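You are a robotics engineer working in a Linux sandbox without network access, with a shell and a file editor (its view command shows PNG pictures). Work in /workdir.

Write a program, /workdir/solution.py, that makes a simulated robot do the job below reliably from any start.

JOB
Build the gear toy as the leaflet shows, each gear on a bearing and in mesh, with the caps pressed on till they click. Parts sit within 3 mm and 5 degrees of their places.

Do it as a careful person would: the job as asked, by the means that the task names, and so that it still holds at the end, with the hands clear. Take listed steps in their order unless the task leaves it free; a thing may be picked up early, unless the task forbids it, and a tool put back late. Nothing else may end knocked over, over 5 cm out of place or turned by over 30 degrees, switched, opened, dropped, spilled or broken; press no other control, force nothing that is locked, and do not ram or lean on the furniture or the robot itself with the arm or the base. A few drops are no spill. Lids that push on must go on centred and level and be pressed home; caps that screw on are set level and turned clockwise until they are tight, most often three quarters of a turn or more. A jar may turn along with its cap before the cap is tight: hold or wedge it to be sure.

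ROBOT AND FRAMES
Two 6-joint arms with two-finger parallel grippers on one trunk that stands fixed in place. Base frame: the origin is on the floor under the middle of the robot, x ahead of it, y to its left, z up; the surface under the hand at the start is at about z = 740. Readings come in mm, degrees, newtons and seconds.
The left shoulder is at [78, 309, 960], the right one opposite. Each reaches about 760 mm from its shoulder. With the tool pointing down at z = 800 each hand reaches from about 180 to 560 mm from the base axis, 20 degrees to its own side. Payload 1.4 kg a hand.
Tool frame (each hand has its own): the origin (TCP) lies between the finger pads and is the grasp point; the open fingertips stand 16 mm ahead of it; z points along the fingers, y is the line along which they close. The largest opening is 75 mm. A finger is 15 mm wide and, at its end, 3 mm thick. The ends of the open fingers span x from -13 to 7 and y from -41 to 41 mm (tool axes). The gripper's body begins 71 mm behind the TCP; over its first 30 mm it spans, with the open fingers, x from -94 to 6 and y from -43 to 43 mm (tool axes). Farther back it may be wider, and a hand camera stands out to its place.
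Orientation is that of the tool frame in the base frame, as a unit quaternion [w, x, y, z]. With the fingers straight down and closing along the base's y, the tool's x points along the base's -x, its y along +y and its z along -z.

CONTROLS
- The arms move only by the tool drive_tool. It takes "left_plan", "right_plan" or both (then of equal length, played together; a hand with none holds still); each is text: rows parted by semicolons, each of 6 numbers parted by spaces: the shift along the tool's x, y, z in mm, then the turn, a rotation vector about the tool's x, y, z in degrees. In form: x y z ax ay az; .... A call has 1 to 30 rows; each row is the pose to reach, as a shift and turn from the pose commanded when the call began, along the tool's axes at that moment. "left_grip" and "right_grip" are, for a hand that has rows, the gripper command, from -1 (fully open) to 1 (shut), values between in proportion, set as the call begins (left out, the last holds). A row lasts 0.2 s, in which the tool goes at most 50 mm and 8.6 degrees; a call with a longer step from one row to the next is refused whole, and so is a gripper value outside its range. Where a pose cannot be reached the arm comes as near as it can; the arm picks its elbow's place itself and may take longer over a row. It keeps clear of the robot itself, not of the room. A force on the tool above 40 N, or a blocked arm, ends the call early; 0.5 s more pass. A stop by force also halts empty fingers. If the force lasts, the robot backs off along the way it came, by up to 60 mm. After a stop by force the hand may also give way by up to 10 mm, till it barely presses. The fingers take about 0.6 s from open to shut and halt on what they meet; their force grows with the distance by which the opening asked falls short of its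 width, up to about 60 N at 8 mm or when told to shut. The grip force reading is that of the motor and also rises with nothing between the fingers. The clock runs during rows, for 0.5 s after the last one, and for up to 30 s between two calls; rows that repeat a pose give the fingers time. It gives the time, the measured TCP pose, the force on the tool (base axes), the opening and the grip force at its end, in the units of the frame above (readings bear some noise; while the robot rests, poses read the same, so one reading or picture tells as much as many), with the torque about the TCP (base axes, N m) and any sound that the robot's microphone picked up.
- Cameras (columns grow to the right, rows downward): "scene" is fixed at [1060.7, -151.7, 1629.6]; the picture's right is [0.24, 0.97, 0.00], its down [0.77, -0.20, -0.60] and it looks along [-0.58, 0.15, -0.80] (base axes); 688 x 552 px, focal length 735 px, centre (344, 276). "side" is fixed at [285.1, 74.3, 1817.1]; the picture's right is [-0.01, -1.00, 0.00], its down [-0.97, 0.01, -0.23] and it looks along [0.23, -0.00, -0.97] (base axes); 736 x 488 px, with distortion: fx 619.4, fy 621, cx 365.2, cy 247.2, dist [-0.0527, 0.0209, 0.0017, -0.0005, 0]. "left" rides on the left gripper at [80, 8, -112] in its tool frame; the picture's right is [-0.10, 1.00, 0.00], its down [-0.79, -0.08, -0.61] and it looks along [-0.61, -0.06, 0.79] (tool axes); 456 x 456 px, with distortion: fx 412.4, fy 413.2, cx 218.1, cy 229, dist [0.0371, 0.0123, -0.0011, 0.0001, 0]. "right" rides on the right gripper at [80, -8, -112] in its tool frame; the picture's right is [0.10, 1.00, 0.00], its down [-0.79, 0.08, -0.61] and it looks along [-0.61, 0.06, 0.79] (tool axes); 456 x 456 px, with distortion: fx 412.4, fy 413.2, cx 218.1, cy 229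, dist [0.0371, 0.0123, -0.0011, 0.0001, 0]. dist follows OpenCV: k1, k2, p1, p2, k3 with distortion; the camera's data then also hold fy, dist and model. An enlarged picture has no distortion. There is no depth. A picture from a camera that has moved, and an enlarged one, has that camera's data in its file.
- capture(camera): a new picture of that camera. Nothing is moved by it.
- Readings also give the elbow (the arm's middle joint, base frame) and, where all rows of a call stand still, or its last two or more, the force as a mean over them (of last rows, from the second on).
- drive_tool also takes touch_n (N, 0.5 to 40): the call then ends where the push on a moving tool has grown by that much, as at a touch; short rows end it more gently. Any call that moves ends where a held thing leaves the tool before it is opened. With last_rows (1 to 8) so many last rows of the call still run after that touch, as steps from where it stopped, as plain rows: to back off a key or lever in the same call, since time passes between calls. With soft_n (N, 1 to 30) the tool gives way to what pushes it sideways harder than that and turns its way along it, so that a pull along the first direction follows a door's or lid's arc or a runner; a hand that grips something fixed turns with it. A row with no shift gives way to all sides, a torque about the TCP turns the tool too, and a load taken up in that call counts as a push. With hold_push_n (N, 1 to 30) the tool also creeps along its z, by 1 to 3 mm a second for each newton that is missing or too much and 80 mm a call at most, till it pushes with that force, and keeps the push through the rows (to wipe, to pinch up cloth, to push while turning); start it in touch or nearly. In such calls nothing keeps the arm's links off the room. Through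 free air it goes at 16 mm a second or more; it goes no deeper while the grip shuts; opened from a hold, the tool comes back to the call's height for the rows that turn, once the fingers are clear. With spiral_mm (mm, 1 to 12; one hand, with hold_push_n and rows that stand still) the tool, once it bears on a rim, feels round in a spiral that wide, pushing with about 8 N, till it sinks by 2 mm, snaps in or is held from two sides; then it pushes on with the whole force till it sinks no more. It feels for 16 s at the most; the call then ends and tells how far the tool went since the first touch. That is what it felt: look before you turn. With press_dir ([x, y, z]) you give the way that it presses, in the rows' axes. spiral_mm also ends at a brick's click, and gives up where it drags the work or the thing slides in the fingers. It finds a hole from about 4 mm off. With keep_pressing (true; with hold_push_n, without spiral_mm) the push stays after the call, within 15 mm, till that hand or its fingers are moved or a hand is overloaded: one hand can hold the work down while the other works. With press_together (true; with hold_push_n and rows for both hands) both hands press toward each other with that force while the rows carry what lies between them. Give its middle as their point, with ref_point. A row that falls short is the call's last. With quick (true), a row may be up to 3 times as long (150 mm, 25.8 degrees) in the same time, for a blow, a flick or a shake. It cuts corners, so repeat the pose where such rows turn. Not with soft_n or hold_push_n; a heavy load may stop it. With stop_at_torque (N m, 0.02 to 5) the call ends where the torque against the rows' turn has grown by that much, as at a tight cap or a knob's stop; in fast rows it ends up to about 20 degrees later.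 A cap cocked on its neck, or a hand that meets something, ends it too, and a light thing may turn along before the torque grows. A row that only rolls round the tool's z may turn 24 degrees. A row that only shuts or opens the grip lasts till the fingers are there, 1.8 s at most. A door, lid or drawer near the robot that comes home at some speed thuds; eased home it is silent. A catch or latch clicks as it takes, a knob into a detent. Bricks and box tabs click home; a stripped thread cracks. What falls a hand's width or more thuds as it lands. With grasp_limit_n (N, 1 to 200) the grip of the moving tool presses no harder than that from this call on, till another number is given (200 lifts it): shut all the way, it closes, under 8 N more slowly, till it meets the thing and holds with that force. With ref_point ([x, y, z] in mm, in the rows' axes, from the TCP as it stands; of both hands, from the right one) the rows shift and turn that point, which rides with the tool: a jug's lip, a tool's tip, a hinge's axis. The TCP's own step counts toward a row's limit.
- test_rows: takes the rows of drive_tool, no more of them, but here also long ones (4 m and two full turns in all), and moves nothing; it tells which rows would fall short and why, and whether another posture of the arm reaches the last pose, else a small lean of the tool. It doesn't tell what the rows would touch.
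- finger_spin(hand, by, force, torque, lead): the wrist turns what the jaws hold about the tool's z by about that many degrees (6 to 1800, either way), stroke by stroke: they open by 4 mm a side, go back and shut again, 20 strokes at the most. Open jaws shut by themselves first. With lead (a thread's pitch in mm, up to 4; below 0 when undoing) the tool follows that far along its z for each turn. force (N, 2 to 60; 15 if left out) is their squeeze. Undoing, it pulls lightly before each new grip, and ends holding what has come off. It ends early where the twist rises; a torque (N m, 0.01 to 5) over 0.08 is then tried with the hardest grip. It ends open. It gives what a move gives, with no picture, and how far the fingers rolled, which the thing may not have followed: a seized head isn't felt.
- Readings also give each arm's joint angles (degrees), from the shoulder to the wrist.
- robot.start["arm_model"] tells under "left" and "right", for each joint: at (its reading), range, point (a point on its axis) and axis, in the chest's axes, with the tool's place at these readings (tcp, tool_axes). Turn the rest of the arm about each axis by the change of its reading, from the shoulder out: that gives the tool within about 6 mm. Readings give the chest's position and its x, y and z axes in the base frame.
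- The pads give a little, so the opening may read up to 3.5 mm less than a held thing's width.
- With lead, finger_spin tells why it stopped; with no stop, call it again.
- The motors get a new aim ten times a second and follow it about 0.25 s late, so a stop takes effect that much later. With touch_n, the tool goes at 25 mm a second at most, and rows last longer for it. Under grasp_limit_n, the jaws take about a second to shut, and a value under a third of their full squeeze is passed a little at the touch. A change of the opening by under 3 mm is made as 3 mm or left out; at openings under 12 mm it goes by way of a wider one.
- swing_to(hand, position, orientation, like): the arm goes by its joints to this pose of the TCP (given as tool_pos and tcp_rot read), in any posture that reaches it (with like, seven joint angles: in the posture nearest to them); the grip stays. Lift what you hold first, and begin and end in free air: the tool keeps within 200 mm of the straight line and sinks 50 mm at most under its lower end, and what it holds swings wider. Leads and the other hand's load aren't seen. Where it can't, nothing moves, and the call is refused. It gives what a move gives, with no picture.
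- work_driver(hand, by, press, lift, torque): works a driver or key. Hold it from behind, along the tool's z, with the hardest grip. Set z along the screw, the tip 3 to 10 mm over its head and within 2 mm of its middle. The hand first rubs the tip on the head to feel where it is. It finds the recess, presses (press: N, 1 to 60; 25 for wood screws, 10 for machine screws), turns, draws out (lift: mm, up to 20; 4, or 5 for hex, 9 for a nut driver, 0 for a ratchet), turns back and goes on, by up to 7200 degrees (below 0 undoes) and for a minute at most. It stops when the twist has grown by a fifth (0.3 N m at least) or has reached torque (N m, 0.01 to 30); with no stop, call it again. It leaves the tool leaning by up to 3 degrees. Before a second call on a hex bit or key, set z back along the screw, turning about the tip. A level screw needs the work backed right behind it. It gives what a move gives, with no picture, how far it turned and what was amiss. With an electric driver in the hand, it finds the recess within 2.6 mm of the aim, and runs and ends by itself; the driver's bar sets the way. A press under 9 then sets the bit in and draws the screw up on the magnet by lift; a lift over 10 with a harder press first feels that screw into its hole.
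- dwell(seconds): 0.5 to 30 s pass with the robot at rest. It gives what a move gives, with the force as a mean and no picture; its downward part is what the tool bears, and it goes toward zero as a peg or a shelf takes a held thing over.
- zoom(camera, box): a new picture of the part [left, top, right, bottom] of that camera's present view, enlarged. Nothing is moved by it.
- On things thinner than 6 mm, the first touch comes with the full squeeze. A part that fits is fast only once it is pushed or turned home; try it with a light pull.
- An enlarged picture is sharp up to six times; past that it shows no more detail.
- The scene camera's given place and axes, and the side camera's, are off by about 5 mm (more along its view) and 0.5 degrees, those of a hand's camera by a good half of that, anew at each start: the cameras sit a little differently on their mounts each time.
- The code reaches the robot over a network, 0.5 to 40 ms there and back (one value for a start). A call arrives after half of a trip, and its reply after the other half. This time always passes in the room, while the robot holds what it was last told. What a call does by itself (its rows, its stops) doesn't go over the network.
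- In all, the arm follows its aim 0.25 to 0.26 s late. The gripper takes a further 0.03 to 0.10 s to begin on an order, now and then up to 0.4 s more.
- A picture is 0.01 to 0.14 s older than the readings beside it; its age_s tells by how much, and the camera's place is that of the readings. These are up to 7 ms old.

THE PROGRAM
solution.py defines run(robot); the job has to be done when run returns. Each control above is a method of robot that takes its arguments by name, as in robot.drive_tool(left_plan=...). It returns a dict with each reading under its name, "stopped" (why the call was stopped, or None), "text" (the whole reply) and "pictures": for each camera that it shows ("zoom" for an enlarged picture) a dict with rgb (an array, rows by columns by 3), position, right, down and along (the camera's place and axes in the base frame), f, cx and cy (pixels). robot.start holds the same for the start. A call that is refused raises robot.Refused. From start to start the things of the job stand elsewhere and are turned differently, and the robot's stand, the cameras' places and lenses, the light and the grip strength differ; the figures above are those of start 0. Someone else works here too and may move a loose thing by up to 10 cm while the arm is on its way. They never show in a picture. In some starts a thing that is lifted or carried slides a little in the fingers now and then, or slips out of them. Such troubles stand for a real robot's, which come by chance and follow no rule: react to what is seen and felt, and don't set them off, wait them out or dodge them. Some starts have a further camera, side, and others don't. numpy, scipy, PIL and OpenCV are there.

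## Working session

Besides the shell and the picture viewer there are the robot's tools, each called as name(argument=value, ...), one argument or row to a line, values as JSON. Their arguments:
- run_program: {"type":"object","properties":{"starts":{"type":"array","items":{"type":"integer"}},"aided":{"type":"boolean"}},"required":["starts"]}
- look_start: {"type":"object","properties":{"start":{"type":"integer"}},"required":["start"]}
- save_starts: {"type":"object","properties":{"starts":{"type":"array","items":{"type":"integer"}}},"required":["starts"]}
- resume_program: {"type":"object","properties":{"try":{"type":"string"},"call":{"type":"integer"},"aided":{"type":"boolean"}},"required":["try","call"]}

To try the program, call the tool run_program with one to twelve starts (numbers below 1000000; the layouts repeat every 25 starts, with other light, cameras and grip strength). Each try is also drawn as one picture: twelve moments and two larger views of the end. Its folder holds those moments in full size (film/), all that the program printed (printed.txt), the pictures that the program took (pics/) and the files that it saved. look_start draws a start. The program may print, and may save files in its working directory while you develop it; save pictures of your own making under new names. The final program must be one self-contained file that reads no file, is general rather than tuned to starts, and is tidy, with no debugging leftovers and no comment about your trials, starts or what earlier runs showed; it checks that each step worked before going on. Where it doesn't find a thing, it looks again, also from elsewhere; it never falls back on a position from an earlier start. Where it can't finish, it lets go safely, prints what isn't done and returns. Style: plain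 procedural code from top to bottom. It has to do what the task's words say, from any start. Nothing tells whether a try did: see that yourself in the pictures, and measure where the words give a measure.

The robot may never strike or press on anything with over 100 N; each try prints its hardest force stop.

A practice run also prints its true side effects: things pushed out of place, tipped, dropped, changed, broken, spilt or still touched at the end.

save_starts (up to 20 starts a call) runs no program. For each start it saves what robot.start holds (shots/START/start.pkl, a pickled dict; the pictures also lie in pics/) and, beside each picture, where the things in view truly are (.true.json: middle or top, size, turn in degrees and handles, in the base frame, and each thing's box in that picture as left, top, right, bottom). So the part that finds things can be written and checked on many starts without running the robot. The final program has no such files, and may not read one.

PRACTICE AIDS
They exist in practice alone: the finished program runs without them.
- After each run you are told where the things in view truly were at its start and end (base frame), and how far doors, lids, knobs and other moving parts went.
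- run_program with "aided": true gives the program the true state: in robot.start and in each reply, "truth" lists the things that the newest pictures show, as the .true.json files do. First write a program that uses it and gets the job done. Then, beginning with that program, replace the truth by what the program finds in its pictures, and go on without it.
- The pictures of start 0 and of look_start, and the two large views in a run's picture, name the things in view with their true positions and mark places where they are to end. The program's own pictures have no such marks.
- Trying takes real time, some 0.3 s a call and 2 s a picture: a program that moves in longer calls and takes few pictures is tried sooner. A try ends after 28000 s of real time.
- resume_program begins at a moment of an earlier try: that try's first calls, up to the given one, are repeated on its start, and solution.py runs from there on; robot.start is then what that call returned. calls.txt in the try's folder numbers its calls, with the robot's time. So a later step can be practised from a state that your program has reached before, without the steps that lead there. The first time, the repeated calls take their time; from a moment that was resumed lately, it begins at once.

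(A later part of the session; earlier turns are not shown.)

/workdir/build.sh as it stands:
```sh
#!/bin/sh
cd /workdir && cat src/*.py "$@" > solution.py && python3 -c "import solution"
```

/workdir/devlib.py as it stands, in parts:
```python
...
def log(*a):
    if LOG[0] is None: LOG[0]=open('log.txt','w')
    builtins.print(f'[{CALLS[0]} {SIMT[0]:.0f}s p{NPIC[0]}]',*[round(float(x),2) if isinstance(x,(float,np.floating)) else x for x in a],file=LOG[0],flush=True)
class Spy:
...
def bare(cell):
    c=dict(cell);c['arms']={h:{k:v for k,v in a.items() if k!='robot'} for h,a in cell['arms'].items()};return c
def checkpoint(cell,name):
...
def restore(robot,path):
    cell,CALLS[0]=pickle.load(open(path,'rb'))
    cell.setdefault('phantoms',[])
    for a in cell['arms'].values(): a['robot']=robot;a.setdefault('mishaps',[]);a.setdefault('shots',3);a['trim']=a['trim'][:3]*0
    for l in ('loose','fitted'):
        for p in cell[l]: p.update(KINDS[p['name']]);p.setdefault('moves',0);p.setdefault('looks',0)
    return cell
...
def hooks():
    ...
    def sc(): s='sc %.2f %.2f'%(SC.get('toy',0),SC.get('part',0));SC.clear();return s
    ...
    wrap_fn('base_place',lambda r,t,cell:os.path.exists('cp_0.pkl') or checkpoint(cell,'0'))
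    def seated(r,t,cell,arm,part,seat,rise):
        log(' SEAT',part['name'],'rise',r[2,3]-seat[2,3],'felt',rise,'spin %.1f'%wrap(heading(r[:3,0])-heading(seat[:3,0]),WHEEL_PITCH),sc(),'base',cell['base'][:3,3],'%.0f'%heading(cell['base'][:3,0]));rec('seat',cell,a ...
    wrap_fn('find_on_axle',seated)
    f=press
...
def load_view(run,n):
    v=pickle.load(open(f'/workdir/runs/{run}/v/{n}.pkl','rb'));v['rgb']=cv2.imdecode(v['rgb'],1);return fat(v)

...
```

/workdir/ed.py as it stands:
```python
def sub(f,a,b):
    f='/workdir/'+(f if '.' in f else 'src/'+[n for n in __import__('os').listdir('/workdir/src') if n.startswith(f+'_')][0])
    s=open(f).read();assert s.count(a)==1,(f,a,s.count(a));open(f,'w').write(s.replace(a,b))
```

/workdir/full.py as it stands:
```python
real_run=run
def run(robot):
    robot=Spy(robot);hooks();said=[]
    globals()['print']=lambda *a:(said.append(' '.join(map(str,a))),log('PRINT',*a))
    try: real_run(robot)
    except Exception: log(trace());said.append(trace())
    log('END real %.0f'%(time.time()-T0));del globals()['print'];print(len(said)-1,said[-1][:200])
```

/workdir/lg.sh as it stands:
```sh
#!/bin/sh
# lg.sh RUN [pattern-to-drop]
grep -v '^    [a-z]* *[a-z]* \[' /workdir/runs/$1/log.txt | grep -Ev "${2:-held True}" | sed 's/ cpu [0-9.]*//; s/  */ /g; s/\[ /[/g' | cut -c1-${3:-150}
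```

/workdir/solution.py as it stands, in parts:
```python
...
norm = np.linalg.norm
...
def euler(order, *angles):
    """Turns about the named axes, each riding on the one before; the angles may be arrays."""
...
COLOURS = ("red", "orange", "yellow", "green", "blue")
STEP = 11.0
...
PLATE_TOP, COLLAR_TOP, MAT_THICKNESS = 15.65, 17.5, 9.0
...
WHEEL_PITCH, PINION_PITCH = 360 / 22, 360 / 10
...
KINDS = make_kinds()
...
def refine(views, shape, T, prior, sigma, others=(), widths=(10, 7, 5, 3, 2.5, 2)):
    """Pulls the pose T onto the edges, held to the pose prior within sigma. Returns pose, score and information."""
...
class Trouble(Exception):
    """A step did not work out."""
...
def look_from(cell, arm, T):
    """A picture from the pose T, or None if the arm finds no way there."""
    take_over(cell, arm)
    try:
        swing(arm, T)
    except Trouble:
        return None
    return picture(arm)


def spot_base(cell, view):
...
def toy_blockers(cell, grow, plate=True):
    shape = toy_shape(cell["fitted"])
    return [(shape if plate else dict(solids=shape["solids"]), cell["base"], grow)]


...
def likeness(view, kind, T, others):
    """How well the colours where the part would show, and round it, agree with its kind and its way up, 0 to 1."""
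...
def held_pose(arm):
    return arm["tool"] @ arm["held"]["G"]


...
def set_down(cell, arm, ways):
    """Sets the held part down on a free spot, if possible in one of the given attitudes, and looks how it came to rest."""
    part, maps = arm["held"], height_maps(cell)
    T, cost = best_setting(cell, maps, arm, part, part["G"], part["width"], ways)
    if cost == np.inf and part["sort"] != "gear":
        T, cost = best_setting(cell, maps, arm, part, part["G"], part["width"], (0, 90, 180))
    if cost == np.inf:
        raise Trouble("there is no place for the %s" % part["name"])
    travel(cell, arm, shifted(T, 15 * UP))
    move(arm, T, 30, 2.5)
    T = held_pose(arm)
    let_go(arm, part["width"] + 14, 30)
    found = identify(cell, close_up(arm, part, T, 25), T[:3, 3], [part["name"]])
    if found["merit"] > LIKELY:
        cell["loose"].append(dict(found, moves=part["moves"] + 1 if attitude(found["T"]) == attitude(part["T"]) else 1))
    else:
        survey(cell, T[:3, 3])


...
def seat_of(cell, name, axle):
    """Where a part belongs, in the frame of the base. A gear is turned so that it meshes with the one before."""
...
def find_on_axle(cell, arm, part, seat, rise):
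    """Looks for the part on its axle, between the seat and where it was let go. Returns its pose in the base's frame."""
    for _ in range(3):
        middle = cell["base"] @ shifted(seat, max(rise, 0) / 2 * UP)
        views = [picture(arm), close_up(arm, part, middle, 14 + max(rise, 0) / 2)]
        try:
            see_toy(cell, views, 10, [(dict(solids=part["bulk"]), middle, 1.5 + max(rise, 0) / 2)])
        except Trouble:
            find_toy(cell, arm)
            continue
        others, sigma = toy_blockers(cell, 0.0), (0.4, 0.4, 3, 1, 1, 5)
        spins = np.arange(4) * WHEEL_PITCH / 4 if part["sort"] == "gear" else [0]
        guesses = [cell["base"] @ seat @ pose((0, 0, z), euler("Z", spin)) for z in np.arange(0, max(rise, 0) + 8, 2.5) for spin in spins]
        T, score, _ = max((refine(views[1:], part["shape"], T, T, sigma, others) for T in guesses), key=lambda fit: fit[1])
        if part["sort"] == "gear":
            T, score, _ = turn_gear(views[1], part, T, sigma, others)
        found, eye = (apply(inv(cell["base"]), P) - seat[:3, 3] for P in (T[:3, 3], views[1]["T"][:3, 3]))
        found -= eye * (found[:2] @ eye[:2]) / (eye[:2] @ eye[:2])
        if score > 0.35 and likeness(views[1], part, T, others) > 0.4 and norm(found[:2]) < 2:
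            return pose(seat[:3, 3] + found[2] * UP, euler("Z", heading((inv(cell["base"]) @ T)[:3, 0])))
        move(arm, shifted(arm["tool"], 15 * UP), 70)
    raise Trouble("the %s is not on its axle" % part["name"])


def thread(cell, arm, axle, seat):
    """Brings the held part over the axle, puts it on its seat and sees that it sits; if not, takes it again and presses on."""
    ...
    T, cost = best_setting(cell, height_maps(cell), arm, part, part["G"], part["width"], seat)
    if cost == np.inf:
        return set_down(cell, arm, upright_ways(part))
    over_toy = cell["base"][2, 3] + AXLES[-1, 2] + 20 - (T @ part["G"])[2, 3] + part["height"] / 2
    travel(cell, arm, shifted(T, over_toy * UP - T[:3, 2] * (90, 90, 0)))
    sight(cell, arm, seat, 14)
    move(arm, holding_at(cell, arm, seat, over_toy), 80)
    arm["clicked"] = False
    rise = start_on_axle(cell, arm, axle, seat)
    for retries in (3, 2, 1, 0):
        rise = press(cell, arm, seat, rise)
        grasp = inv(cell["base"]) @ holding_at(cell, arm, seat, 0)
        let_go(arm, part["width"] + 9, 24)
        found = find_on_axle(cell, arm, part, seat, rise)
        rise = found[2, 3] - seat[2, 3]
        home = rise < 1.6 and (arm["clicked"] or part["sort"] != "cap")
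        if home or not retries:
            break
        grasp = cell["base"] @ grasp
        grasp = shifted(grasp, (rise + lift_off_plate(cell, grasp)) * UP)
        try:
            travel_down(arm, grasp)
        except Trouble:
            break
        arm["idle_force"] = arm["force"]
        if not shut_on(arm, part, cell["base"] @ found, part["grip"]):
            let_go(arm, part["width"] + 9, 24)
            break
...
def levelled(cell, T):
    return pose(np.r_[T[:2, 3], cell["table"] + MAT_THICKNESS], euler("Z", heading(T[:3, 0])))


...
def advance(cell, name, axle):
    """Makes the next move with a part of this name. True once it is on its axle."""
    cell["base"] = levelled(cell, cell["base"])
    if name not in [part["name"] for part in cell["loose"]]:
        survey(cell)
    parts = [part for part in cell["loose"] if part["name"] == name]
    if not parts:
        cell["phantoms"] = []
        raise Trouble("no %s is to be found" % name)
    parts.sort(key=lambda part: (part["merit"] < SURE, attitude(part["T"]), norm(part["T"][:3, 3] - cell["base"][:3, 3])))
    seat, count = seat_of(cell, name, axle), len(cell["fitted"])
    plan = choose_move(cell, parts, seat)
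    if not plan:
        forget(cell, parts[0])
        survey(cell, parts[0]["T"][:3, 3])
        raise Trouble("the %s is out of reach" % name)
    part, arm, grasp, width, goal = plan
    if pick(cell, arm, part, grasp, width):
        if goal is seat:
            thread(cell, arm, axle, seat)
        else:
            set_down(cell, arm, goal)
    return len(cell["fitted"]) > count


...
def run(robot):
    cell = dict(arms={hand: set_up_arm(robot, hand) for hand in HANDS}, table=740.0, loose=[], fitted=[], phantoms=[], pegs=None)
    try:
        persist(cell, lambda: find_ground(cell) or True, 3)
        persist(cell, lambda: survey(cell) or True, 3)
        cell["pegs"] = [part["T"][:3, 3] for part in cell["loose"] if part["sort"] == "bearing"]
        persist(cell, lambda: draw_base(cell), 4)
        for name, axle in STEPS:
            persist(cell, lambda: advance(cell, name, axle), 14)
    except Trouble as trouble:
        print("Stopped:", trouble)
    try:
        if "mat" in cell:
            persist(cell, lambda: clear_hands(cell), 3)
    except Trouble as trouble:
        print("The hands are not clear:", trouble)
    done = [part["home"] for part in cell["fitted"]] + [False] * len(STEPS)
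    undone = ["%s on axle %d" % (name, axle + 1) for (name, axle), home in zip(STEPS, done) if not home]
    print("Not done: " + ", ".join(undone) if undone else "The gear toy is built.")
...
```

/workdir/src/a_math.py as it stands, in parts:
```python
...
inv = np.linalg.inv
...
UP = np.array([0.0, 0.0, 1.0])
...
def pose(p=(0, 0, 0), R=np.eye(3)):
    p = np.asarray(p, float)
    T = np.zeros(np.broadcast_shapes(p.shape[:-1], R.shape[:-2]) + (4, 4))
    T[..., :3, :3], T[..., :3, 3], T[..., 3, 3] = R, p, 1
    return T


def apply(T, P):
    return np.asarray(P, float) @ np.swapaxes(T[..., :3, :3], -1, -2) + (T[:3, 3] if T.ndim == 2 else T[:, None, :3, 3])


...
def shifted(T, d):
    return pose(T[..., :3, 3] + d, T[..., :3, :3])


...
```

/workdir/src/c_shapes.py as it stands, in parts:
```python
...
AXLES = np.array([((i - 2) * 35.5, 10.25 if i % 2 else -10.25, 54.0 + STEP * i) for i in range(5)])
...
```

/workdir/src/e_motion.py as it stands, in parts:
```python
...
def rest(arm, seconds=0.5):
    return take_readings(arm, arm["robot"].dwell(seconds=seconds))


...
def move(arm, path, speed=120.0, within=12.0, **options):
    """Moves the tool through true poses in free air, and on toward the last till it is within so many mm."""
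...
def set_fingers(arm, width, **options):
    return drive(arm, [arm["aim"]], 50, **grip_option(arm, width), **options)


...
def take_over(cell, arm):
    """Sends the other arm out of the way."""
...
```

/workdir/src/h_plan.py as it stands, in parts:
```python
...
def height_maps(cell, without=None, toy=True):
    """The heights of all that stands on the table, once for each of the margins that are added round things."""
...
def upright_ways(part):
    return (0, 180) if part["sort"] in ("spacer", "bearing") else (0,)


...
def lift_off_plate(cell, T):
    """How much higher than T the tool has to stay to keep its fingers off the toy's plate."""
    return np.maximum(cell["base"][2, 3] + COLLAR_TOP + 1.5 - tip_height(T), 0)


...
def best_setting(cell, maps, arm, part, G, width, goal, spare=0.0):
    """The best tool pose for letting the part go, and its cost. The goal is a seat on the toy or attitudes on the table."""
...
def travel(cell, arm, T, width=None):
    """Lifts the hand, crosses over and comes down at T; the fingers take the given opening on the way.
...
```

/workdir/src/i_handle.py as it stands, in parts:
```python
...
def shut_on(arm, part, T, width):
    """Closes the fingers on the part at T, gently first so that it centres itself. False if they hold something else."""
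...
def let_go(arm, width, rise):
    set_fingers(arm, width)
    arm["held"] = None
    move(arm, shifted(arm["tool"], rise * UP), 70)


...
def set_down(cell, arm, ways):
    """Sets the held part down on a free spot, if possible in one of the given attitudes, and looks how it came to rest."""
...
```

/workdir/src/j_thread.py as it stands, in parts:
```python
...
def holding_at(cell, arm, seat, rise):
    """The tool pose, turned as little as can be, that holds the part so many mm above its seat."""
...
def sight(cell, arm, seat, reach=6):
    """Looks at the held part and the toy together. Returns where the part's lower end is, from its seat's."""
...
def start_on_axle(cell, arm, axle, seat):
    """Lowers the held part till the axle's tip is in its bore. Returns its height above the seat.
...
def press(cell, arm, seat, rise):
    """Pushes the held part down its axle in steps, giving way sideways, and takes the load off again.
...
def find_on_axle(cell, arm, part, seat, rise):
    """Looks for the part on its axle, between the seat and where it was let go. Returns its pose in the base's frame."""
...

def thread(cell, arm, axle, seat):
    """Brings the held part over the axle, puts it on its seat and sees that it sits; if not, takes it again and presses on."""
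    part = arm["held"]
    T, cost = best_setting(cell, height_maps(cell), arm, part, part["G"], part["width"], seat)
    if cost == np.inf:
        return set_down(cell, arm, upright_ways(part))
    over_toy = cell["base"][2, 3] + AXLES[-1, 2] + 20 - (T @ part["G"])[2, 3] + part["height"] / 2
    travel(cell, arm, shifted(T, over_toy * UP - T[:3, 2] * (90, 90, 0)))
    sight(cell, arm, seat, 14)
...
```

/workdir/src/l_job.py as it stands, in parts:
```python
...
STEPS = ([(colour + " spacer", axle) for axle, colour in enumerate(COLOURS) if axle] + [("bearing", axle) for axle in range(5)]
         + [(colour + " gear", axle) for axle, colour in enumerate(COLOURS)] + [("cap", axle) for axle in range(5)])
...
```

```bash
cd /workdir; ./lg.sh 040_start100 'identify' 140 | head -50; ./lg.sh 040_start122 'identify' 140 | awk '/SEAT bearing/{n++} n>=2' | head -70
```

```text
[73 98s p23] CAL [-0. 1.1 -0.9 -0.8 1.7 1.3 -4.8 -1.4 6.3] [0.2 0. -0.6 3.1 0.7 -0.1 4.8 1.4 -1.4] 739.29 res [6.3 4.5 3.5 3.4 2.8] [10, 9]
[112 124s p54] SURVEY missing [] 
[112 124s p54] CHECKPOINT 0 real 161
[112 124s p54] BASE [555.5 -7.5 748.3] 91.97 goal [455.5 2.5 748.3] mat [532. 6. 748.3]
[112 124s p54] PLAN orange spacer [630.1 42.2 753.9] lean 1 m 0.87 left [624.9 44.3 767.4] yaw -23 pitch 35 goal (0, 180)
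[115 135s p55] look 0.88 from plan [4.8 0.2 -1.3] lean 0 
[121 141s p56] picked True orange spacer [635. 42.4 753.8] lean 0 m 0.88 w 14.4 G [1.4 0. 14.2]
[128 154s p57] PLAN orange spacer [419.1 2.2 753.9] lean 1 m 0.89 right [415.8 -0.3 767.8] yaw 38 pitch 25 goal seat
[133 165s p58] look 0.91 from plan [-1.7 6.2 0.3] lean 1 
[139 170s p59] picked True orange spacer [417.4 8.4 753.9] lean 1 m 0.91 w 14.5 G [0.8 -0.1 13.6]
[142 172s p61] sight [-15.1 38. 99.5] tilt 1 F [-4.7 -2.1 -0.8] G [0.9 -0.1 13.5] sc 0.76 0.87
[148 177s p63] sight [1.3 1.4 51.8] tilt 0 F [-2.5 -1.2 0.4] G [1. -0.1 13.3] sc 0.78 0.84
[152 179s p65] sight [-0.1 -0.9 48.9] tilt 0 F [-4.2 -2.6 -0.8] G [1. -0.1 13.3] sc 0.79 0.84
[155 181s p67] sight [-0.3 0.1 41.3] tilt 0 F [-0.9 -0.1 1.1] G [1.2 -0.2 13.1] sc 0.78 0.85
[160 185s p67] press 41.34 -> 0.24 Fz 1 1 1 0 1 end [1.3 0.7 1.1]
[164 188s p69] SEAT orange spacer rise -0.08 felt 0.24 spin -0.0 sc 0.69 0.91 base [555.3 -6.6 748.3] 92
[164 188s p69] CHECKPOINT 1 real 304
[164 188s p69] PLAN yellow spacer [670.5 -9.3 759.4] lean 1 m 0.89 right [661. -14.8 769.7] yaw 30 pitch 45 goal (0, 180)
[168 198s p70] look 0.83 from plan [4. -0.5 -4.2] lean 1 
[176 208s p70] TROUBLE the fingers missed the yellow spacer at advance > pick
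[176 208s p70] PRINT Trying again: the fingers missed the yellow spacer
[182 220s p71] TOY [553.2 -8.8 748.3] 92.02 sc 0.69 0.00
[185 222s p73] SURVEY missing [] 
[185 222s p73] CHECKPOINT reach real 340
[188 224s p75] SURVEY missing [] 
[188 224s p75] TROUBLE the yellow spacer is out of reach at advance
[188 224s p75] PRINT Trying again: the yellow spacer is out of reach
[193 228s p76] TOY [552.3 -7.7 748.3] 92.01 sc 0.40 0.61
[193 228s p76] SURVEY missing [] 
[193 228s p76] CHECKPOINT reach real 347
[196 230s p78] SURVEY missing [] 
[196 230s p78] TROUBLE the yellow spacer is out of reach at advance
[196 230s p78] PRINT Trying again: the yellow spacer is out of reach
[201 234s p79] TOY [552.5 -7.9 748.3] 92.11 sc 0.33 0.57
[201 234s p79] SURVEY missing [] 
[201 234s p79] CHECKPOINT reach real 354
[205 237s p81] SURVEY missing [] 
[205 237s p81] TROUBLE the yellow spacer is out of reach at advance
[205 237s p81] PRINT Trying again: the yellow spacer is out of reach
[210 241s p82] TOY [551.9 -7.6 748.3] 92.09 sc 0.50 0.58
[210 241s p82] SURVEY missing [] 
[210 241s p82] CHECKPOINT reach real 362
[213 243s p84] SURVEY missing [] 
[213 243s p84] TROUBLE the yellow spacer is out of reach at advance
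[213 243s p84] PRINT Trying again: the yellow spacer is out of reach
[218 248s p85] TOY [552.6 -8.1 748.3] 92.07 sc 0.39 0.57
[218 248s p85] SURVEY missing [] 
[218 248s p85] CHECKPOINT reach real 369
[221 250s p87] SURVEY missing [] 
[221 250s p87] TROUBLE the yellow spacer is out of reach at advance
[468 523s p140] SEAT bearing rise 0.09 felt -10.21 spin 0.2 sc 0.76 0.92 base [618.1 -5.5 748.4] 82
[468 523s p140] CHECKPOINT 6 real 934
[468 523s p140] PLAN bearing [319.5 1.5 742.6] lean 1 m 0.87 right [320.5 -5.6 757.2] yaw 98 pitch 45 goal seat
[472 531s p141] look 0.65 from plan [0.8 -0.8 2.5] lean 1 
[478 536s p142] picked True bearing [320.3 0.7 742.7] lean 1 m 0.87 w 20.2 G [3.3 -0.3 14.7]
[481 539s p144] sight [-36.3 51.5 79.2] tilt 1 F [-4. -0.8 -0.1] G [3.3 -0.3 14.7] sc 0.74 0.68
[486 544s p146] sight [-0.4 -0.4 39.5] tilt 0 F [-0.2 0.3 1.1] G [3.4 -0.3 14.6] sc 0.79 0.73
[489 546s p148] sight [-0.6 0.1 34.8] tilt 0 F [-2.4 -0.6 9.7] G [3.4 -0.3 14.5] sc 0.79 0.74
[509 568s p148] press 34.84 -> 8.45 Fz 15 17 21 23 23 22 22 24 23 22 24 24 22 25 24 24 27 22 29 15 end [-5.5 -3.7 15.2]
[520 574s p154] TROUBLE the bearing is not on its axle at advance > thread > find_on_axle
[520 574s p154] PRINT Trying again: the bearing is not on its axle
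[527 591s p155] TOY [618.6 -5.6 747.9] 82.32 sc 0.29 0.12
[595 660s p195] SURVEY missing ['bearing'] 
[595 660s p195] PLAN bearing [529.5 -294.8 759.6] lean 1 m 0.90 right [527. -294.8 772.8] yaw 0 pitch 15 goal (0, 180)
[599 667s p196] look 0.85 from plan [2.1 3.1 -1. ] lean 1 
[605 672s p197] picked True bearing [531.6 -291.7 759.5] lean 1 m 0.90 w 20.8 G [-0.1 -0.3 11.1]
[612 680s p198] PLAN bearing [320. -0.6 742.6] lean 1 m 0.88 right [321.1 -7.6 757.2] yaw 98 pitch 45 goal seat
[616 685s p199] look 0.65 from plan [1.1 -0.6 2.4] lean 1 
[622 691s p200] picked True bearing [321.1 -1.2 742.7] lean 1 m 0.88 w 20.5 G [4. -0.4 14.1]
[625 694s p202] sight [-23.9 61.2 78.4] tilt 1 F [-2.4 -1.4 1.4] G [4.1 -0.4 14. ] sc 0.75 0.69
[633 702s p204] sight [2. -5.6 42.9] tilt 2 F [2.8 1.9 6.3] G [3.4 -0.4 15.1] sc 0.74 0.58
[640 707s p206] sight [-2.4 -0.6 41.9] tilt 0 F [-0.6 0.8 3.8] G [3.8 -0.4 14.7] sc 0.71 0.57
[644 709s p208] sight [-0.8 -2.2 42. ] tilt 1 F [-0.7 -0.4 4.5] G [3.9 -0.4 14.5] sc 0.71 0.60
[651 713s p210] sight [1.5 -4. 41.2] tilt 2 F [3.3 0.8 4. ] G [3.8 -0.3 14.6] sc 0.72 0.62
[657 716s p212] sight [0.7 2.2 39.7] tilt 0 F [0.4 -0.4 1.6] G [3.7 -0.4 14.6] sc 0.76 0.55
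[660 718s p214] sight [5.4 -4.3 39.2] tilt 2 F [-6.1 -2.1 5.3] G [3.7 -0.3 14.8] sc 0.72 0.55
[664 720s p216] sight [1.4 -3.5 30.9] tilt 3 F [-3.8 -2.8 1.1] G [6.7 -2.5 24.4] sc 0.80 0.60
[669 722s p218] sight [-3. 6.4 45.2] tilt 2 F [1.2 0.4 0. ] G [4.5 -0.5 14.1] sc 0.67 0.66
[673 724s p220] sight [1.4 1.2 39.5] tilt 0 F [-4.4 -2.6 0.8] G [4.8 -0.6 13.7] sc 0.68 0.65
[677 726s p222] sight [1. 0.8 40.4] tilt 0 F [-3.5 -1.8 1.3] G [4.9 -0.6 13.5] sc 0.69 0.62
[680 728s p224] sight [3.4 -4.3 39.3] tilt 2 F [-1.1 -1.2 5. ] G [4.5 -1.1 14. ] sc 0.68 0.66
[684 730s p226] sight [-0.8 0.4 40.4] tilt 0 F [0.3 0.4 0.5] G [5.1 -0.6 13.1] sc 0.69 0.64
[687 731s p228] sight [1.9 -3.2 39.1] tilt 1 F [-2.6 -1.2 5.2] G [4.6 -0.6 13.6] sc 0.69 0.68
[691 734s p230] sight [-0.4 1.3 39.5] tilt 0 F [-0.9 -0.5 1.2] G [4.8 -0.2 13.3] sc 0.69 0.65
[695 736s p232] sight [-0.1 -0.4 39. ] tilt 0 F [-3.6 -2.4 0.2] G [4.6 -0.6 13.7] sc 0.70 0.64
[698 737s p234] sight [3.5 -6.2 39.1] tilt 2 F [-1.8 -0.9 4.7] G [4.6 -0.7 13.6] sc 0.68 0.66
[703 740s p236] sight [-1.2 -2.3 38.7] tilt 0 F [2.9 1.8 1.5] G [4.2 -1.3 14.2] sc 0.72 0.67
[707 742s p238] sight [-0.3 1.8 39.2] tilt 0 F [-2.2 -1.8 0.8] G [4.3 -1.3 14.1] sc 0.71 0.65
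[711 744s p240] sight [0.9 3.7 39. ] tilt 0 F [-0.4 -0.3 1.3] G [4.9 -0.7 13.2] sc 0.73 0.65
[715 746s p242] sight [0.2 -0.1 38.9] tilt 0 F [-3.8 -2.9 0.4] G [4.5 -1.4 13.8] sc 0.71 0.65
[718 748s p244] sight [2.4 -2.4 39. ] tilt 2 F [-1. -1.3 4.2] G [4.4 -1.4 13.9] sc 0.69 0.66
[722 750s p246] sight [-0.4 0.2 38.9] tilt 0 F [0.9 0.6 1.3] G [4.4 -1.4 13.9] sc 0.68 0.65
[725 751s p248] sight [4.4 -7.2 39. ] tilt 2 F [-1.5 -1.1 4.6] G [4.3 -1.4 14. ] sc 0.69 0.63
[725 751s p248] TROUBLE the bearing does not go onto its axle at advance > thread > start_on_axle
[725 751s p248] PRINT Trying again: the bearing does not go onto its axle
[728 758s p248] STOPPED stopped in row 13 (right hand): the held thing left the tool; the commanded pose is now the measured one
[728 758s p248] TROUBLE the right arm did not get where it was sent (stopped in row 13 (right hand): the held thing left the tool; the comma
[728 758s p248] PRINT Trying again: the right arm did not get where it was sent (stopped in row 13 (right hand): the held thing left the too
[733 761s p249] TOY [619.2 -6.3 747.9] 82.25 sc 0.29 0.00
[807 836s p297] SURVEY missing ['bearing'] 
[807 836s p297] PLAN bearing [478.8 -42.4 751.6] lean 1 m 0.86 right [476.7 -43.7 767.2] yaw 30 pitch 15 goal (0, 180)
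[811 845s p298] look 0.8 from plan [1.5 -1.2 0.1] lean 1 
[817 852s p299] picked True bearing [480.3 -43.7 751.5] lean 1 m 0.86 w 20.2 G [1. -0.3 14.2]
[824 859s p300] PLAN bearing [319.9 -0.4 742.6] lean 1 m 0.87 right [320.9 -7.4 757.2] yaw 98 pitch 45 goal seat
[828 864s p301] look 0.66 from plan [0.9 -0.3 2.6] lean 1 
[834 870s p302] picked True bearing [320.8 -0.6 742.7] lean 1 m 0.87 w 20.5 G [4.6 -0.3 14.8]
[837 872s p304] sight [-56.9 33.6 79. ] tilt 1 F [-0.9 -0.6 -0.1] G [4.6 -0.3 14.8] sc 0.74 0.72
[843 887s p306] sight [-2.2 -2.4 39.1] tilt 0 F [5. 2.2 2.6] G [4.6 -0.3 14.8] sc 0.79 0.77
[847 889s p308] sight [-1.3 -0. 39. ] tilt 0 F [1. -0.1 1.3] G [4.6 -0.3 14.8] sc 0.80 0.77
[851 891s p310] sight [-0.3 -1.8 38.5] tilt 0 F [-0.1 -0.7 1.8] G [4.7 -0.3 14.6] sc 0.79 0.79
[855 893s p312] sight [-0.9 0.9 40.7] tilt 0 F [4. 1.7 0.2] G [4.7 -0.3 14.7] sc 0.79 0.77
[858 895s p314] sight [4.3 -5.1 38.2] tilt 1 F [-1.3 -0.5 6.3] G [4.6 -0.3 14.8] sc 0.76 0.75
[862 897s p316] sight [0.8 3.2 38.7] tilt 0 F [-2.5 -0.9 2. ] G [4.5 -0.3 14.9] sc 0.76 0.77
[867 900s p318] sight [0.8 -0. 37.9] tilt 0 F [-5.5 -2.8 -0.8] G [4.6 -0.3 14.7] sc 0.77 0.76
[870 901s p320] sight [3.9 -3.3 37.9] tilt 0 F [-0.6 -0.6 5.1] G [4.6 -0.3 14.7] sc 0.75 0.75
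[874 903s p322] sight [0.4 1.5 38.2] tilt 0 F [-0.4 -0.4 2.2] G [4.7 -0.3 14.6] sc 0.77 0.72
[878 905s p324] sight [-0.5 1.4 38.5] tilt 0 F [0.8 0.7 1.4] G [4.6 -0.3 14.8] sc 0.76 0.70
[884 909s p326] sight [0.1 0.2 39.5] tilt 0 F [0.3 -0.3 0.9] G [4.6 -0.3 14.7] sc 0.74 0.71
[887 910s p328] sight [1.3 -3.8 37.8] tilt 0 F [0.9 0.2 4.4] G [4.7 -0.3 14.6] sc 0.74 0.69
[891 912s p330] sight [-2.1 -0.4 39.5] tilt 0 F [-1. -0.6 0.6] G [4.7 -0.3 14.6] sc 0.73 0.67
```

```bash
cd /workdir && for d in runs/03[3-9]_start* runs/040*; do grep -B1 -A1 -E 'STOPPED.*left the tool' $d/log.txt | grep -v '^--' | sed 's/  */ /g; s/\[ /[/g' | awk -v d=$(basename $d) '/STOPPED/{print d, p, "||", $1,$2,$7,$8} {p=substr($0,1,60)}' ; done | head -50; echo; for d in runs/03[5-9]_start* runs/040*; do grep -H -E 'TROUBLE' $d/log.txt | sed 's/runs.//; s/.log.txt:\[[^]]*\]//' | sed -E 's/(red|orange|yellow|green|blue) //; s/\(.*//' | cut -d' ' -f3- ; done | sed 's/ at .*//' | sort | uniq -c | sort -rn
```

```text
033_start9 [108 123s p51] BASE [536.4 44.6 749.9] -90.22 goal [460. 30. || [116 139s row 10
034_start9 [118 139s p1] [488.9 69.7 786.9] yaw -34 pitch 25 aim-read [ || [119 141s row 3
035_start0 [192 223s p70] picked True yellow spacer [676.6 -12.8 760.3] || [194 231s row 28
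035_start7 [125 137s p53] BASE [474.6 49.1 749.6] -63.86 goal [510. 60. || [134 150s row 3
035_start8 [140 164s p57] BASE [594.6 -12.4 748.3] 112.6 goal [500. 0.  || [157 190s row 2
036_start8 [116 130s p55] BASE [595.1 -9.5 749.1] 112.92 goal [500. 0.  || [129 150s row 2
037_start13 [207 242s p69] picked True yellow spacer [674.4 -9.1 760.6]  || [210 252s row 5
037_start14 [303 329s p110] sight [0. 0.2 75.6] tilt 0 F [0. 0.4 1.2] G  || [305 331s row 1
037_start16 [111 126s p53] BASE [550.1 -97.9 749.6] -90.08 goal [470. -9 || [124 147s row 1
037_start16 [128 152s p55] BASE [473. -83.7 749.6] -122.29 goal [520. 0. || [144 177s row 3
037_start16 [1058 1184s p294] picked True cap [350.2 -310.9 749.9] lean  || [1059 1186s row 4
037_start16 [1083 1213s p304] picked True cap [331.3 -215.9 748. ] lean  || [1085 1222s row 30
037_start18 [212 237s p74] picked True green spacer [681.4 -305.3 766.4] || [214 244s row 22
038_start17 [116 136s p51] BASE [537.1 189.8 749.3] -86.72 goal [500. 0. || [126 152s row 4
038_start21 [324 366s p106] sight [-0. 0.5 73.5] tilt 0 F [-0.3 -0.3 1.2 || [326 368s row 2
038_start22 [701 731s p217] picked True blue gear [361.3 298.1 757.8] le || [702 733s row 4
040_start122 [725 751s p248] PRINT Trying again: the bearing does not go  || [728 758s row 13

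     27 the spacer is out of reach
     17 the bearing does not go onto its axle
     10 no bearing is to be found
      8 the spacer is not where it was
      7 the left arm did not get where it was sent 
      6 the right arm did not get where it was sent 
      5 the gear is not where it was
      5 the cap is not where it was
      3 the tries are used up
      2 the spacer does not go onto its axle
      2 the bearing is out of reach
      2 the bearing is not on its axle
      2 the base is not where it was
      1 the right arm cannot swing there 
      1 the fingers missed the spacer
      1 the cap is not seen in the hand
      1 the bearing is not where it was
```

```bash
cd /workdir && for s in 108 105; do ./lg.sh 040_start$s 'identify|CHECK' 130 | grep -B7 -m1 TROUBLE; echo; done;  ./lg.sh 040_start104 'identify|CHECK' 130 | grep -B3 -m1 TROUBLE; grep -h SEAT runs/03[6-9]*/log.txt | awk '{k=($6=="rise")?$5:$6; for(i=1;i<=NF;i++) if($i=="sc") print k,$(i+2)}' | sort -k1,1 -k2,2n | awk '{a[$1]=a[$1]" "$2; n[$1]++} END{for(k in a){split(a[k],v," "); print k,n[k],"min",v[1],v[2],v[3],"p10",v[int(n[k]/10)],"med",v[int(n[k]/2)]}}'
```

```text
[186 207s p73] picked True yellow spacer [613.2 -202.4 760.1] lean 1 m 0.89 w 14.8 G [-2.4 0. 10.5]
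[193 216s p74] PLAN yellow spacer [440.1 1.5 760.1] lean 1 m 0.85 right [437.7 -4.4 770.9] yaw 68 pitch 40 goal seat
[197 219s p75] look 0.84 from plan [-0.1 0.9 1.7] lean 1 
[203 224s p76] picked True yellow spacer [440. 2.4 760.1] lean 1 m 0.85 w 14.8 G [2.8 -0.1 10.2]
[206 226s p78] sight [-25.7 49.5 102.7] tilt 1 F [-4. -1.5 0.2] G [2.7 -0.1 10.6] sc 0.69 0.72
[211 233s p80] sight [-1.6 -0.8 63.5] tilt 0 F [3.9 1.8 0.5] G [2.6 -0. 10.7] sc 0.72 0.70
[215 235s p82] sight [-2.1 1. 59.6] tilt 1 F [5.8 2.2 -0.1] G [3. -0.1 9.9] sc 0.74 0.72
[220 240s p82] TROUBLE the right arm did not get where it was sent (6 mm short) at advance > thread > start_on_axle > line_up > mo

[526 530s p173] sight [-1.3 -0.1 37.3] tilt 1 F [3.6 1.6 -0.3] G [4.8 0.1 16. ] sc 0.83 0.82
[531 533s p175] sight [1.8 -0.7 42. ] tilt 1 F [3.9 2. 0. ] G [4.8 0.1 16. ] sc 0.78 0.79
[535 535s p177] sight [1.7 -0. 37.5] tilt 0 F [-2.9 -0.9 -0.5] G [4.8 0.1 16. ] sc 0.82 0.83
[539 537s p179] sight [-0.9 0.2 40.5] tilt 0 F [0.6 1. -0.1] G [4.8 0.1 16. ] sc 0.79 0.81
[542 539s p181] sight [-0.5 -0.3 34.9] tilt 0 F [-4.1 -0.7 7.8] G [4.8 0.1 16. ] sc 0.82 0.81
[566 566s p181] press 34.87 -> 7.76 Fz 14 18 23 25 26 24 26 25 23 24 24 24 23 24 24 28 25 27 26 27 29 24 33 11 end [-10.1 -4. 11.4
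[567 568s p181] TEXT ["right hand out of reach, approached as far as the arm can: row 1 (row 1: the arm can't take that pose from 
[571 570s p183] TROUBLE the base is not where it was at advance > thread > find_on_axle > see_toy

[560 617s p179] SEAT red gear rise -0.07 felt 1.58 spin -0.0 sc 0.81 0.56 base [554. -53.8 748.5] -90
[560 617s p179] PLAN orange gear [361.2 106.8 753.4] lean 0 m 0.86 right [359.9 104.5 768.7] yaw 60 pitch 15 goal (0,)
[565 632s p180] look 0.06 from plan [-6.6 18. 11.1] lean 15 
[565 632s p180] TROUBLE the orange gear is not where it was at advance > pick
spacer 97 min 0.77 0.77 0.79 p10 0.82 med 0.87
cap 120 min 0.71 0.72 0.76 p10 0.80 med 0.85
gear 120 min 0.43 0.51 0.51 p10 0.54 med 0.59
bearing 128 min 0.78 0.78 0.80 p10 0.83 med 0.89
```

```bash
cd /workdir && for s in 037_start14 038_start21; do ./lg.sh $s 'identify|CHECK' 130 | grep -B5 -A5 -m1 'left the tool'; echo; done; ./lg.sh 037_start16 'identify|CHECK' 130 | grep -A22 '^\[1058' ; ./lg.sh 040_start104 'CHECK' 130 | grep -A9 '^\[565' | tail -8
```

```text
[287 318s p102] picked True blue spacer [667.5 -376.2 763.1] lean 1 m 0.93 w 14.8 G [6.4 -0.2 19.8]
[291 322s p104] sight [24.8 -44.4 99.2] tilt 0 F [3. 1.2 -0.6] G [6.5 -0.3 19.6] sc 0.75 0.82
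[296 326s p106] sight [0.8 -1. 82.2] tilt 0 F [-2. -1.2 0.3] G [6.5 -0.3 19.7] sc 0.80 0.82
[300 328s p108] sight [0.4 0.4 83.2] tilt 0 F [2.7 0.1 -0.1] G [6.5 -0.3 19.7] sc 0.80 0.81
[303 329s p110] sight [0. 0.2 75.6] tilt 0 F [0. 0.4 1.2] G [6.4 -0.3 19.7] sc 0.79 0.82
[305 331s p110] STOPPED stopped in row 1 (right hand): the held thing left the tool; the commanded pose is now the measured one
[305 331s p110] press 75.63 -> 66.9 Fz 1 2 end [-0.9 -0.6 2.2]
[309 333s p112] SEAT blue spacer rise 0.3 felt 66.9 spin -0.0 sc 0.77 0.82 base [475.8 8.4 749.1] -66
[309 333s p112] PLAN bearing [538.3 -165.5 761.6] lean 1 m 0.89 right [535.4 -167.2 775. ] yaw 30 pitch 20 goal seat
[312 337s p113] look 0.92 from plan [8.4 9. -4.5] lean 0 
[312 337s p113] picked False bearing [546.7 -156.5 753.5] lean 0 m 0.92 w 33.8 G [0. 0. 0.]

[307 355s p98] picked True blue spacer [320.1 -23.4 762.4] lean 0 m 0.90 w 14.8 G [2.1 -0.2 22.7]
[312 359s p100] sight [12.3 -17.4 104.6] tilt 0 F [-0.7 -0.5 1.2] G [2.3 -0.2 22.5] sc 0.78 0.88
[317 362s p102] sight [1.1 -0.8 83.4] tilt 0 F [0.5 1. -0.2] G [2.3 -0.2 22.6] sc 0.79 0.85
[321 364s p104] sight [0.1 0.7 84.5] tilt 0 F [0.4 -0.3 0.9] G [2.3 -0.2 22.5] sc 0.80 0.85
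[324 366s p106] sight [-0. 0.5 73.5] tilt 0 F [-0.3 -0.3 1.2] G [2.3 -0.2 22.5] sc 0.79 0.85
[326 368s p106] STOPPED stopped in row 2 (right hand): the held thing left the tool; the commanded pose is now the measured one
[326 368s p106] press 73.54 -> 57.91 Fz 1 1 end [1. 0.7 1.2]
[330 370s p108] SEAT blue spacer rise -0.32 felt 57.91 spin 0.0 sc 0.78 0.92 base [487.2 -14.1 748.5] -94
[330 370s p108] PLAN bearing [562. -214.2 760.9] lean 0 m 0.88 right [558.1 -215.8 774.4] yaw 23 pitch 25 goal seat
[333 374s p109] look 0.86 from plan [0.8 2.2 -3.6] lean 0 
[339 379s p110] picked True bearing [562.8 -212. 760.9] lean 0 m 0.88 w 20.7 G [1.1 -0.1 11. ]

[1058 1184s p294] picked True cap [350.2 -310.9 749.9] lean 92 m 0.75 w 16.6 G [0.7 -0.4 13. ]
[1059 1186s p294] STOPPED stopped in row 4 (right hand): the held thing left the tool; the commanded pose is now the measured one
[1059 1186s p294] TEXT ['heard: thud']
[1059 1186s p294] TROUBLE the right arm did not get where it was sent (stopped in row 4 (right hand): the held thing left the tool
[1059 1186s p294] PRINT Trying again: the right arm did not get where it was sent (stopped in row 4 (right hand): the held thing l
[1064 1192s p295] TOY [533.9 -4.7 749.6] -141.59 sc 0.15 0.89
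[1072 1196s p302] SURVEY missing [] 
[1072 1196s p302] PLAN cap [334.1 -213.1 747.8] lean 179 m 0.86 left [334. -205.4 759.9] yaw -90 pitch 50 goal (90,)
[1077 1208s p303] look 0.55 from plan [-2.7 -2.9 1.7] lean 178 
[1083 1213s p304] picked True cap [331.3 -215.9 748. ] lean 178 m 0.86 w 16.7 G [4. 0.2 9.8]
[1085 1222s p304] STOPPED stopped in row 30 (left hand): the held thing left the tool; the commanded pose is now the measured one
[1085 1222s p304] TEXT ['heard: thud']
[1085 1222s p304] TROUBLE the left arm did not get where it was sent (stopped in row 30 (left hand): the held thing left the tool;
[1085 1222s p304] PRINT Trying again: the left arm did not get where it was sent (stopped in row 30 (left hand): the held thing le
[1090 1229s p305] TOY [533.2 -3. 749.6] -141.79 sc 0.40 0.70
[1093 1232s p307] SURVEY missing [] 
[1093 1232s p307] PLAN cap [519.6 179.9 757.1] lean 177 m 0.72 left [515.8 186.9 768.5] yaw -60 pitch 55 goal (90,)
[1096 1239s p308] look 0.69 from plan [4.9 -2.3 -4.8] lean 179 
[1103 1246s p309] picked True cap [524.5 177.6 756.8] lean 179 m 0.72 w 16.7 G [6.9 -0.1 11. ]
[1110 1257s p310] PLAN cap [439.7 60. 758.7] lean 89 m 0.49 left [443.2 64.6 768.2] yaw 53 pitch -35 goal (0,)
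[1115 1272s p311] look 0.71 from plan [-0.4 4.3 -3.3] lean 89 
[1121 1278s p312] picked True cap [439.4 64.3 758.7] lean 89 m 0.71 w 16.6 G [3.8 -0.4 9.6]
[1128 1288s p313] PLAN cap [446.8 60.7 756.6] lean 0 m 0.73 left [443.2 62.8 770.6] yaw -30 pitch 25 goal seat
[575 647s p183] identify [336. 160.3 758.3] ['orange gear'] -> orange gear [343.1 159.5 753.5] lean 0 m 0.90
[575 647s p183] SURVEY missing [] 
[575 647s p183] PLAN orange gear [343.1 159.5 753.5] lean 0 m 0.90 left [341.2 161.3 768.7] yaw -45 pitch 15 goal (0,)
[578 652s p184] look 0.86 from plan [0.5 0.2 -0.7] lean 0 
[584 658s p185] picked True orange gear [343.6 159.7 753.5] lean 0 m 0.90 w 27.2 G [0.9 0. 16.5]
[590 664s p186] identify [319.6 -39.2 754.2] ['orange gear'] -> orange gear [320.2 -38.7 753.6] lean 0 m 0.84
[590 664s p186] PLAN orange gear [320.2 -38.7 753.6] lean 0 m 0.84 right [317.7 -43. 768.9] yaw 60 pitch 30 goal seat
[595 675s p187] look 0.87 from plan [0.4 6. 0.7] lean 0 
```

```bash
cd /workdir && cat ed.py && python3 - <<'EOF'
from ed import sub
s=open('src/j_thread.py').read()
i=s.index('def thread(')
new='''def hand_down(cell, arm, part, seat, rise):
    """Presses the held part home and lets go. Notes how the hand held it, and returns how far above the seat it was felt to be."""
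    rise = press(cell, arm, seat, rise)
    cell["pending"] = arm, part, inv(cell["base"]) @ holding_at(cell, arm, seat, 0)
    let_go(arm, part["width"] + 9, 24)
    return rise


def see_to_seat(cell, seat, rise):
    """Looks whether the part that was let go on its axle sits; if not, takes it again and presses on."""
    for retries in (3, 2, 1, 0):
        arm, part, grasp = cell["pending"]
        found = find_on_axle(cell, arm, part, seat, rise)
        rise = found[2, 3] - seat[2, 3]
        home = rise < 1.6 and (arm["clicked"] or part["sort"] != "cap")
        if home or not retries:
            break
        grasp = cell["base"] @ grasp
        grasp = shifted(grasp, max(rise, lift_off_plate(cell, grasp)) * UP)
        try:
            move(arm, shifted(grasp, 20 * UP), 60, 3.0)
            move(arm, grasp, 40, 2.0)
        except Trouble:
            break
        arm["idle_force"] = arm["force"]
        if not shut_on(arm, part, cell["base"] @ found, part["grip"]):
            let_go(arm, part["width"] + 9, 24)
            break
        rise = hand_down(cell, arm, part, seat, rise)
    cell["fitted"].append(dict(part, seat=pose(seat[:3, 3], found[:3, :3]), home=home))
    cell["pending"] = None


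def thread(cell, arm, axle, seat):
    """Brings the held part over the axle and puts it on its seat."""
    part = arm["held"]
    T, cost = best_setting(cell, height_maps(cell), arm, part, part["G"], part["width"], seat)
    if cost == np.inf:
        return set_down(cell, arm, upright_ways(part))
    over_toy = cell["base"][2, 3] + AXLES[-1, 2] + 20 - (T @ part["G"])[2, 3] + part["height"] / 2
    travel(cell, arm, shifted(T, over_toy * UP - T[:3, 2] * (90, 90, 0)))
    sight(cell, arm, seat, 14)
    cell["pending"], arm["clicked"] = (arm, part, inv(cell["base"]) @ T), False
    move(arm, holding_at(cell, arm, seat, over_toy), 80)
    see_to_seat(cell, seat, hand_down(cell, arm, part, seat, start_on_axle(cell, arm, axle, seat)))


def look_for_lost(cell, axle, seat):
    """A part that was lost over its axle may have come to sit anywhere along it."""
    arm, part, grasp = cell["pending"]
    rise = AXLES[axle, 2] - seat[2, 3] + part["height"] / 2
    take_over(cell, arm)
    travel(cell, arm, shifted(cell["base"] @ grasp, (rise + 24) * UP), part["width"] + 9)
    try:
        see_to_seat(cell, seat, rise)
    finally:
        cell["pending"] = None


'''
open('src/j_thread.py','w').write(s[:i]+new)
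EOF
grep -n "travel_down" src/*.py
```

```text
def sub(f,a,b):
    f='/workdir/'+(f if '.' in f else 'src/'+[n for n in __import__('os').listdir('/workdir/src') if n.startswith(f+'_')][0])
    s=open(f).read();assert s.count(a)==1,(f,a,s.count(a));open(f,'w').write(s.replace(a,b))
```

```bash
cd /workdir && python3 - <<'EOF'
from ed import sub
sub('j','max(rise, lift_off_plate(cell, grasp)) * UP','(rise + lift_off_plate(cell, grasp)) * UP')
sub('j','''    """Looks for the part on its axle, between the seat and where it was let go. Returns its pose in the base's frame."""''','''    """Looks for the part on its axle, from the seat up to so many mm above it. Returns its pose in the base's frame, or None."""''')
sub('j','''    raise Trouble("the %s is not on its axle" % part["name"])


def hand_down''','''    return None


def hand_down''')
sub('j','''    """Looks whether the part that was let go on its axle sits; if not, takes it again and presses on."""''','''    """Looks whether the part that was let go sits; if not, takes it again and presses on. False if it is not on the axle."""''')
sub('j','''        found = find_on_axle(cell, arm, part, seat, rise)
''','''        found = find_on_axle(cell, arm, part, seat, rise)
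        if found is None:
            return False
''')
sub('j','''    cell["pending"] = None


def thread''','''    cell["pending"] = None
    return True


def thread''')
sub('j','''    see_to_seat(cell, seat, hand_down(cell, arm, part, seat, start_on_axle(cell, arm, axle, seat)))
''','''    rise = start_on_axle(cell, arm, axle, seat)
    if not see_to_seat(cell, seat, hand_down(cell, arm, part, seat, rise)):
        raise Trouble("the %s is not seen on its seat" % part["name"])
''')
sub('j','''    try:
        see_to_seat(cell, seat, rise)
    finally:
        cell["pending"] = None
''','''    return see_to_seat(cell, seat, rise)
''')
sub('i','''    T = held_pose(arm)
    let_go(arm, part["width"] + 14, 30)
''','''    T, cell["pending"] = held_pose(arm), None
    let_go(arm, part["width"] + 14, 30)
''')
sub('l','''    cell["base"] = levelled(cell, cell["base"])
    if name not in''','''    cell["base"] = levelled(cell, cell["base"])
    seat, count = seat_of(cell, name, axle), len(cell["fitted"])
    if cell["pending"] and look_for_lost(cell, axle, seat):
        return True
    if name not in''')
sub('l','''    seat, count = seat_of(cell, name, axle), len(cell["fitted"])
    plan =''','''    plan =''')
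sub('l','phantoms=[], pegs=None)','phantoms=[], pegs=None,\n                pending=None)')
sub('devlib.py',"""    def seated(r,t,cell,arm,part,seat,rise):
""","""    def seated(r,t,cell,arm,part,seat,rise):
        if r is None: return log(' NOSEAT',part['name'],rise,sc())
""")
sub('devlib.py',"c=dict(cell);c['arms']","c=dict(cell,pending=None);c['arms']")
sub('devlib.py',"cell.setdefault('phantoms',[])","cell.setdefault('phantoms',[]);cell['pending']=None")
EOF
./build.sh devlib.py full.py
cat > t_neg.py <<'EOF'
import sys
from solution import *
res={}
for run in sys.argv[1:]:
    recs=[r for r in pickle.load(open(f'runs/{run}/recs.pkl','rb')) if r['kind']=='seat']
    for r in recs:
        axle=int(np.argmin(norm(AXLES[:,:2]-r['seat'][:2,3],axis=1)));sort=KINDS[r['name']]['sort']
        nxt={'spacer':'bearing','bearing':COLOURS[axle]+' gear','gear':'cap'}.get(sort)
        if not nxt: continue
        cell=dict(base=r['base'],fitted=[dict(KINDS[n],seat=s) for n,s in r['fitted']]+[dict(KINDS[r['name']],seat=inv(r['base'])@r['T'])])
        part=KINDS[nxt];seat=pose((*AXLES[axle,:2],COLLAR_TOP+STEP*axle+{'bearing':0,'gear':2,'cap':28.5}[part['sort']]+part['height']/2))
        view=load_view(run,r['n'][1]);rise=AXLES[axle,2]-seat[2,3]+part['height']/2
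        others, sigma = toy_blockers(cell, 0.0), (0.4, 0.4, 3, 1, 1, 5)
        spins = np.arange(4) * WHEEL_PITCH / 4 if part["sort"] == "gear" else [0]
        guesses = [cell["base"] @ seat @ pose((0, 0, z), euler("Z", spin)) for z in np.arange(0, max(rise, 0) + 8, 2.5) for spin in spins]
        T, score, _ = max((refine([view], part["shape"], T, T, sigma, others) for T in guesses), key=lambda fit: fit[1])
        res.setdefault(part['sort'],[]).append((round(score,2),round(float(likeness(view,part,T,others)),2),axle))
for k,v in res.items(): print(k,sorted(v,reverse=True)[:8])
EOF
OMP_NUM_THREADS=1 python3 t_neg.py 039_start101 039_start103 039_start109 039_start113
```

```text
bearing [(0.18, 0.0, 3), (0.18, 0.0, 2), (0.14, 0.0, 2), (0.12, 0.0, 4), (0.12, 0.0, 3), (0.11, 0.12, 4), (0.1, 0.0, 4), (0.1, 0.0, 4)]
gear [(0.61, 0.0, 0), (0.59, 0.0, 3), (0.57, 0.0, 2), (0.52, 0.0, 0), (0.39, 0.0, 0), (0.38, 0.0, 3), (0.35, 0.0, 1), (0.34, 0.0, 0)]
cap [(0.35, 0.8, 2), (0.29, 0.8, 1), (0.28, 0.8, 2), (0.26, 0.8, 2), (0.26, 0.8, 1), (0.25, 0.8, 0), (0.24, 0.8, 0), (0.22, 1.0, 1)]
```

```bash
cd /workdir && python3 - <<'EOF'
from ed import sub
sub('j','if score > 0.35 and likeness','if score > (0.35 if part["sort"] == "gear" else 0.5) and likeness')
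EOF
cat > x_drop.py <<'EOF'
# dev only: lets parts fall on purpose, to exercise the recovery code
DROPPED=set();RNG=[None]
def maybe_drop(cell,arm,phase):
    if RNG[0] is None: RNG[0]=np.random.default_rng(int(abs(cell['base'][0,3])*1e4))
    step=len(cell['fitted'])
    if step in DROPPED or arm['held']['sort'] not in DROP_SORTS or RNG[0].random()>DROP_P[phase]: return False
    DROPPED.add(step);log('DROP',phase,arm['held']['name'],'at',apply(inv(cell['base']),held_pose(arm)[:3,3]))
    set_fingers(arm,arm['width']+8);rest(arm,1.0)
    if phase=='on': move(arm,shifted(arm['tool'],24*UP),70)
    set_fingers(arm,0);raise Trouble('induced drop')
_sight,_line_up,_start=sight,line_up,start_on_axle
def sight(cell,arm,seat,reach=6):
    r=_sight(cell,arm,seat,reach)
    if reach==14: maybe_drop(cell,arm,'hover')
    return r
def line_up(cell,arm,seat,rise):
    maybe_drop(cell,arm,'high');_line_up(cell,arm,seat,rise);maybe_drop(cell,arm,'over')
def start_on_axle(cell,arm,axle,seat):
    r=_start(cell,arm,axle,seat);maybe_drop(cell,arm,'on');return r
EOF
cat > x_set.py <<'EOF'
DROP_SORTS=('spacer','bearing');DROP_P=dict(hover=.25,high=.25,over=.15,on=.15);STEPS=STEPS[:9]
EOF
./build.sh devlib.py x_drop.py x_set.py full.py
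```

```text
(no output)
```

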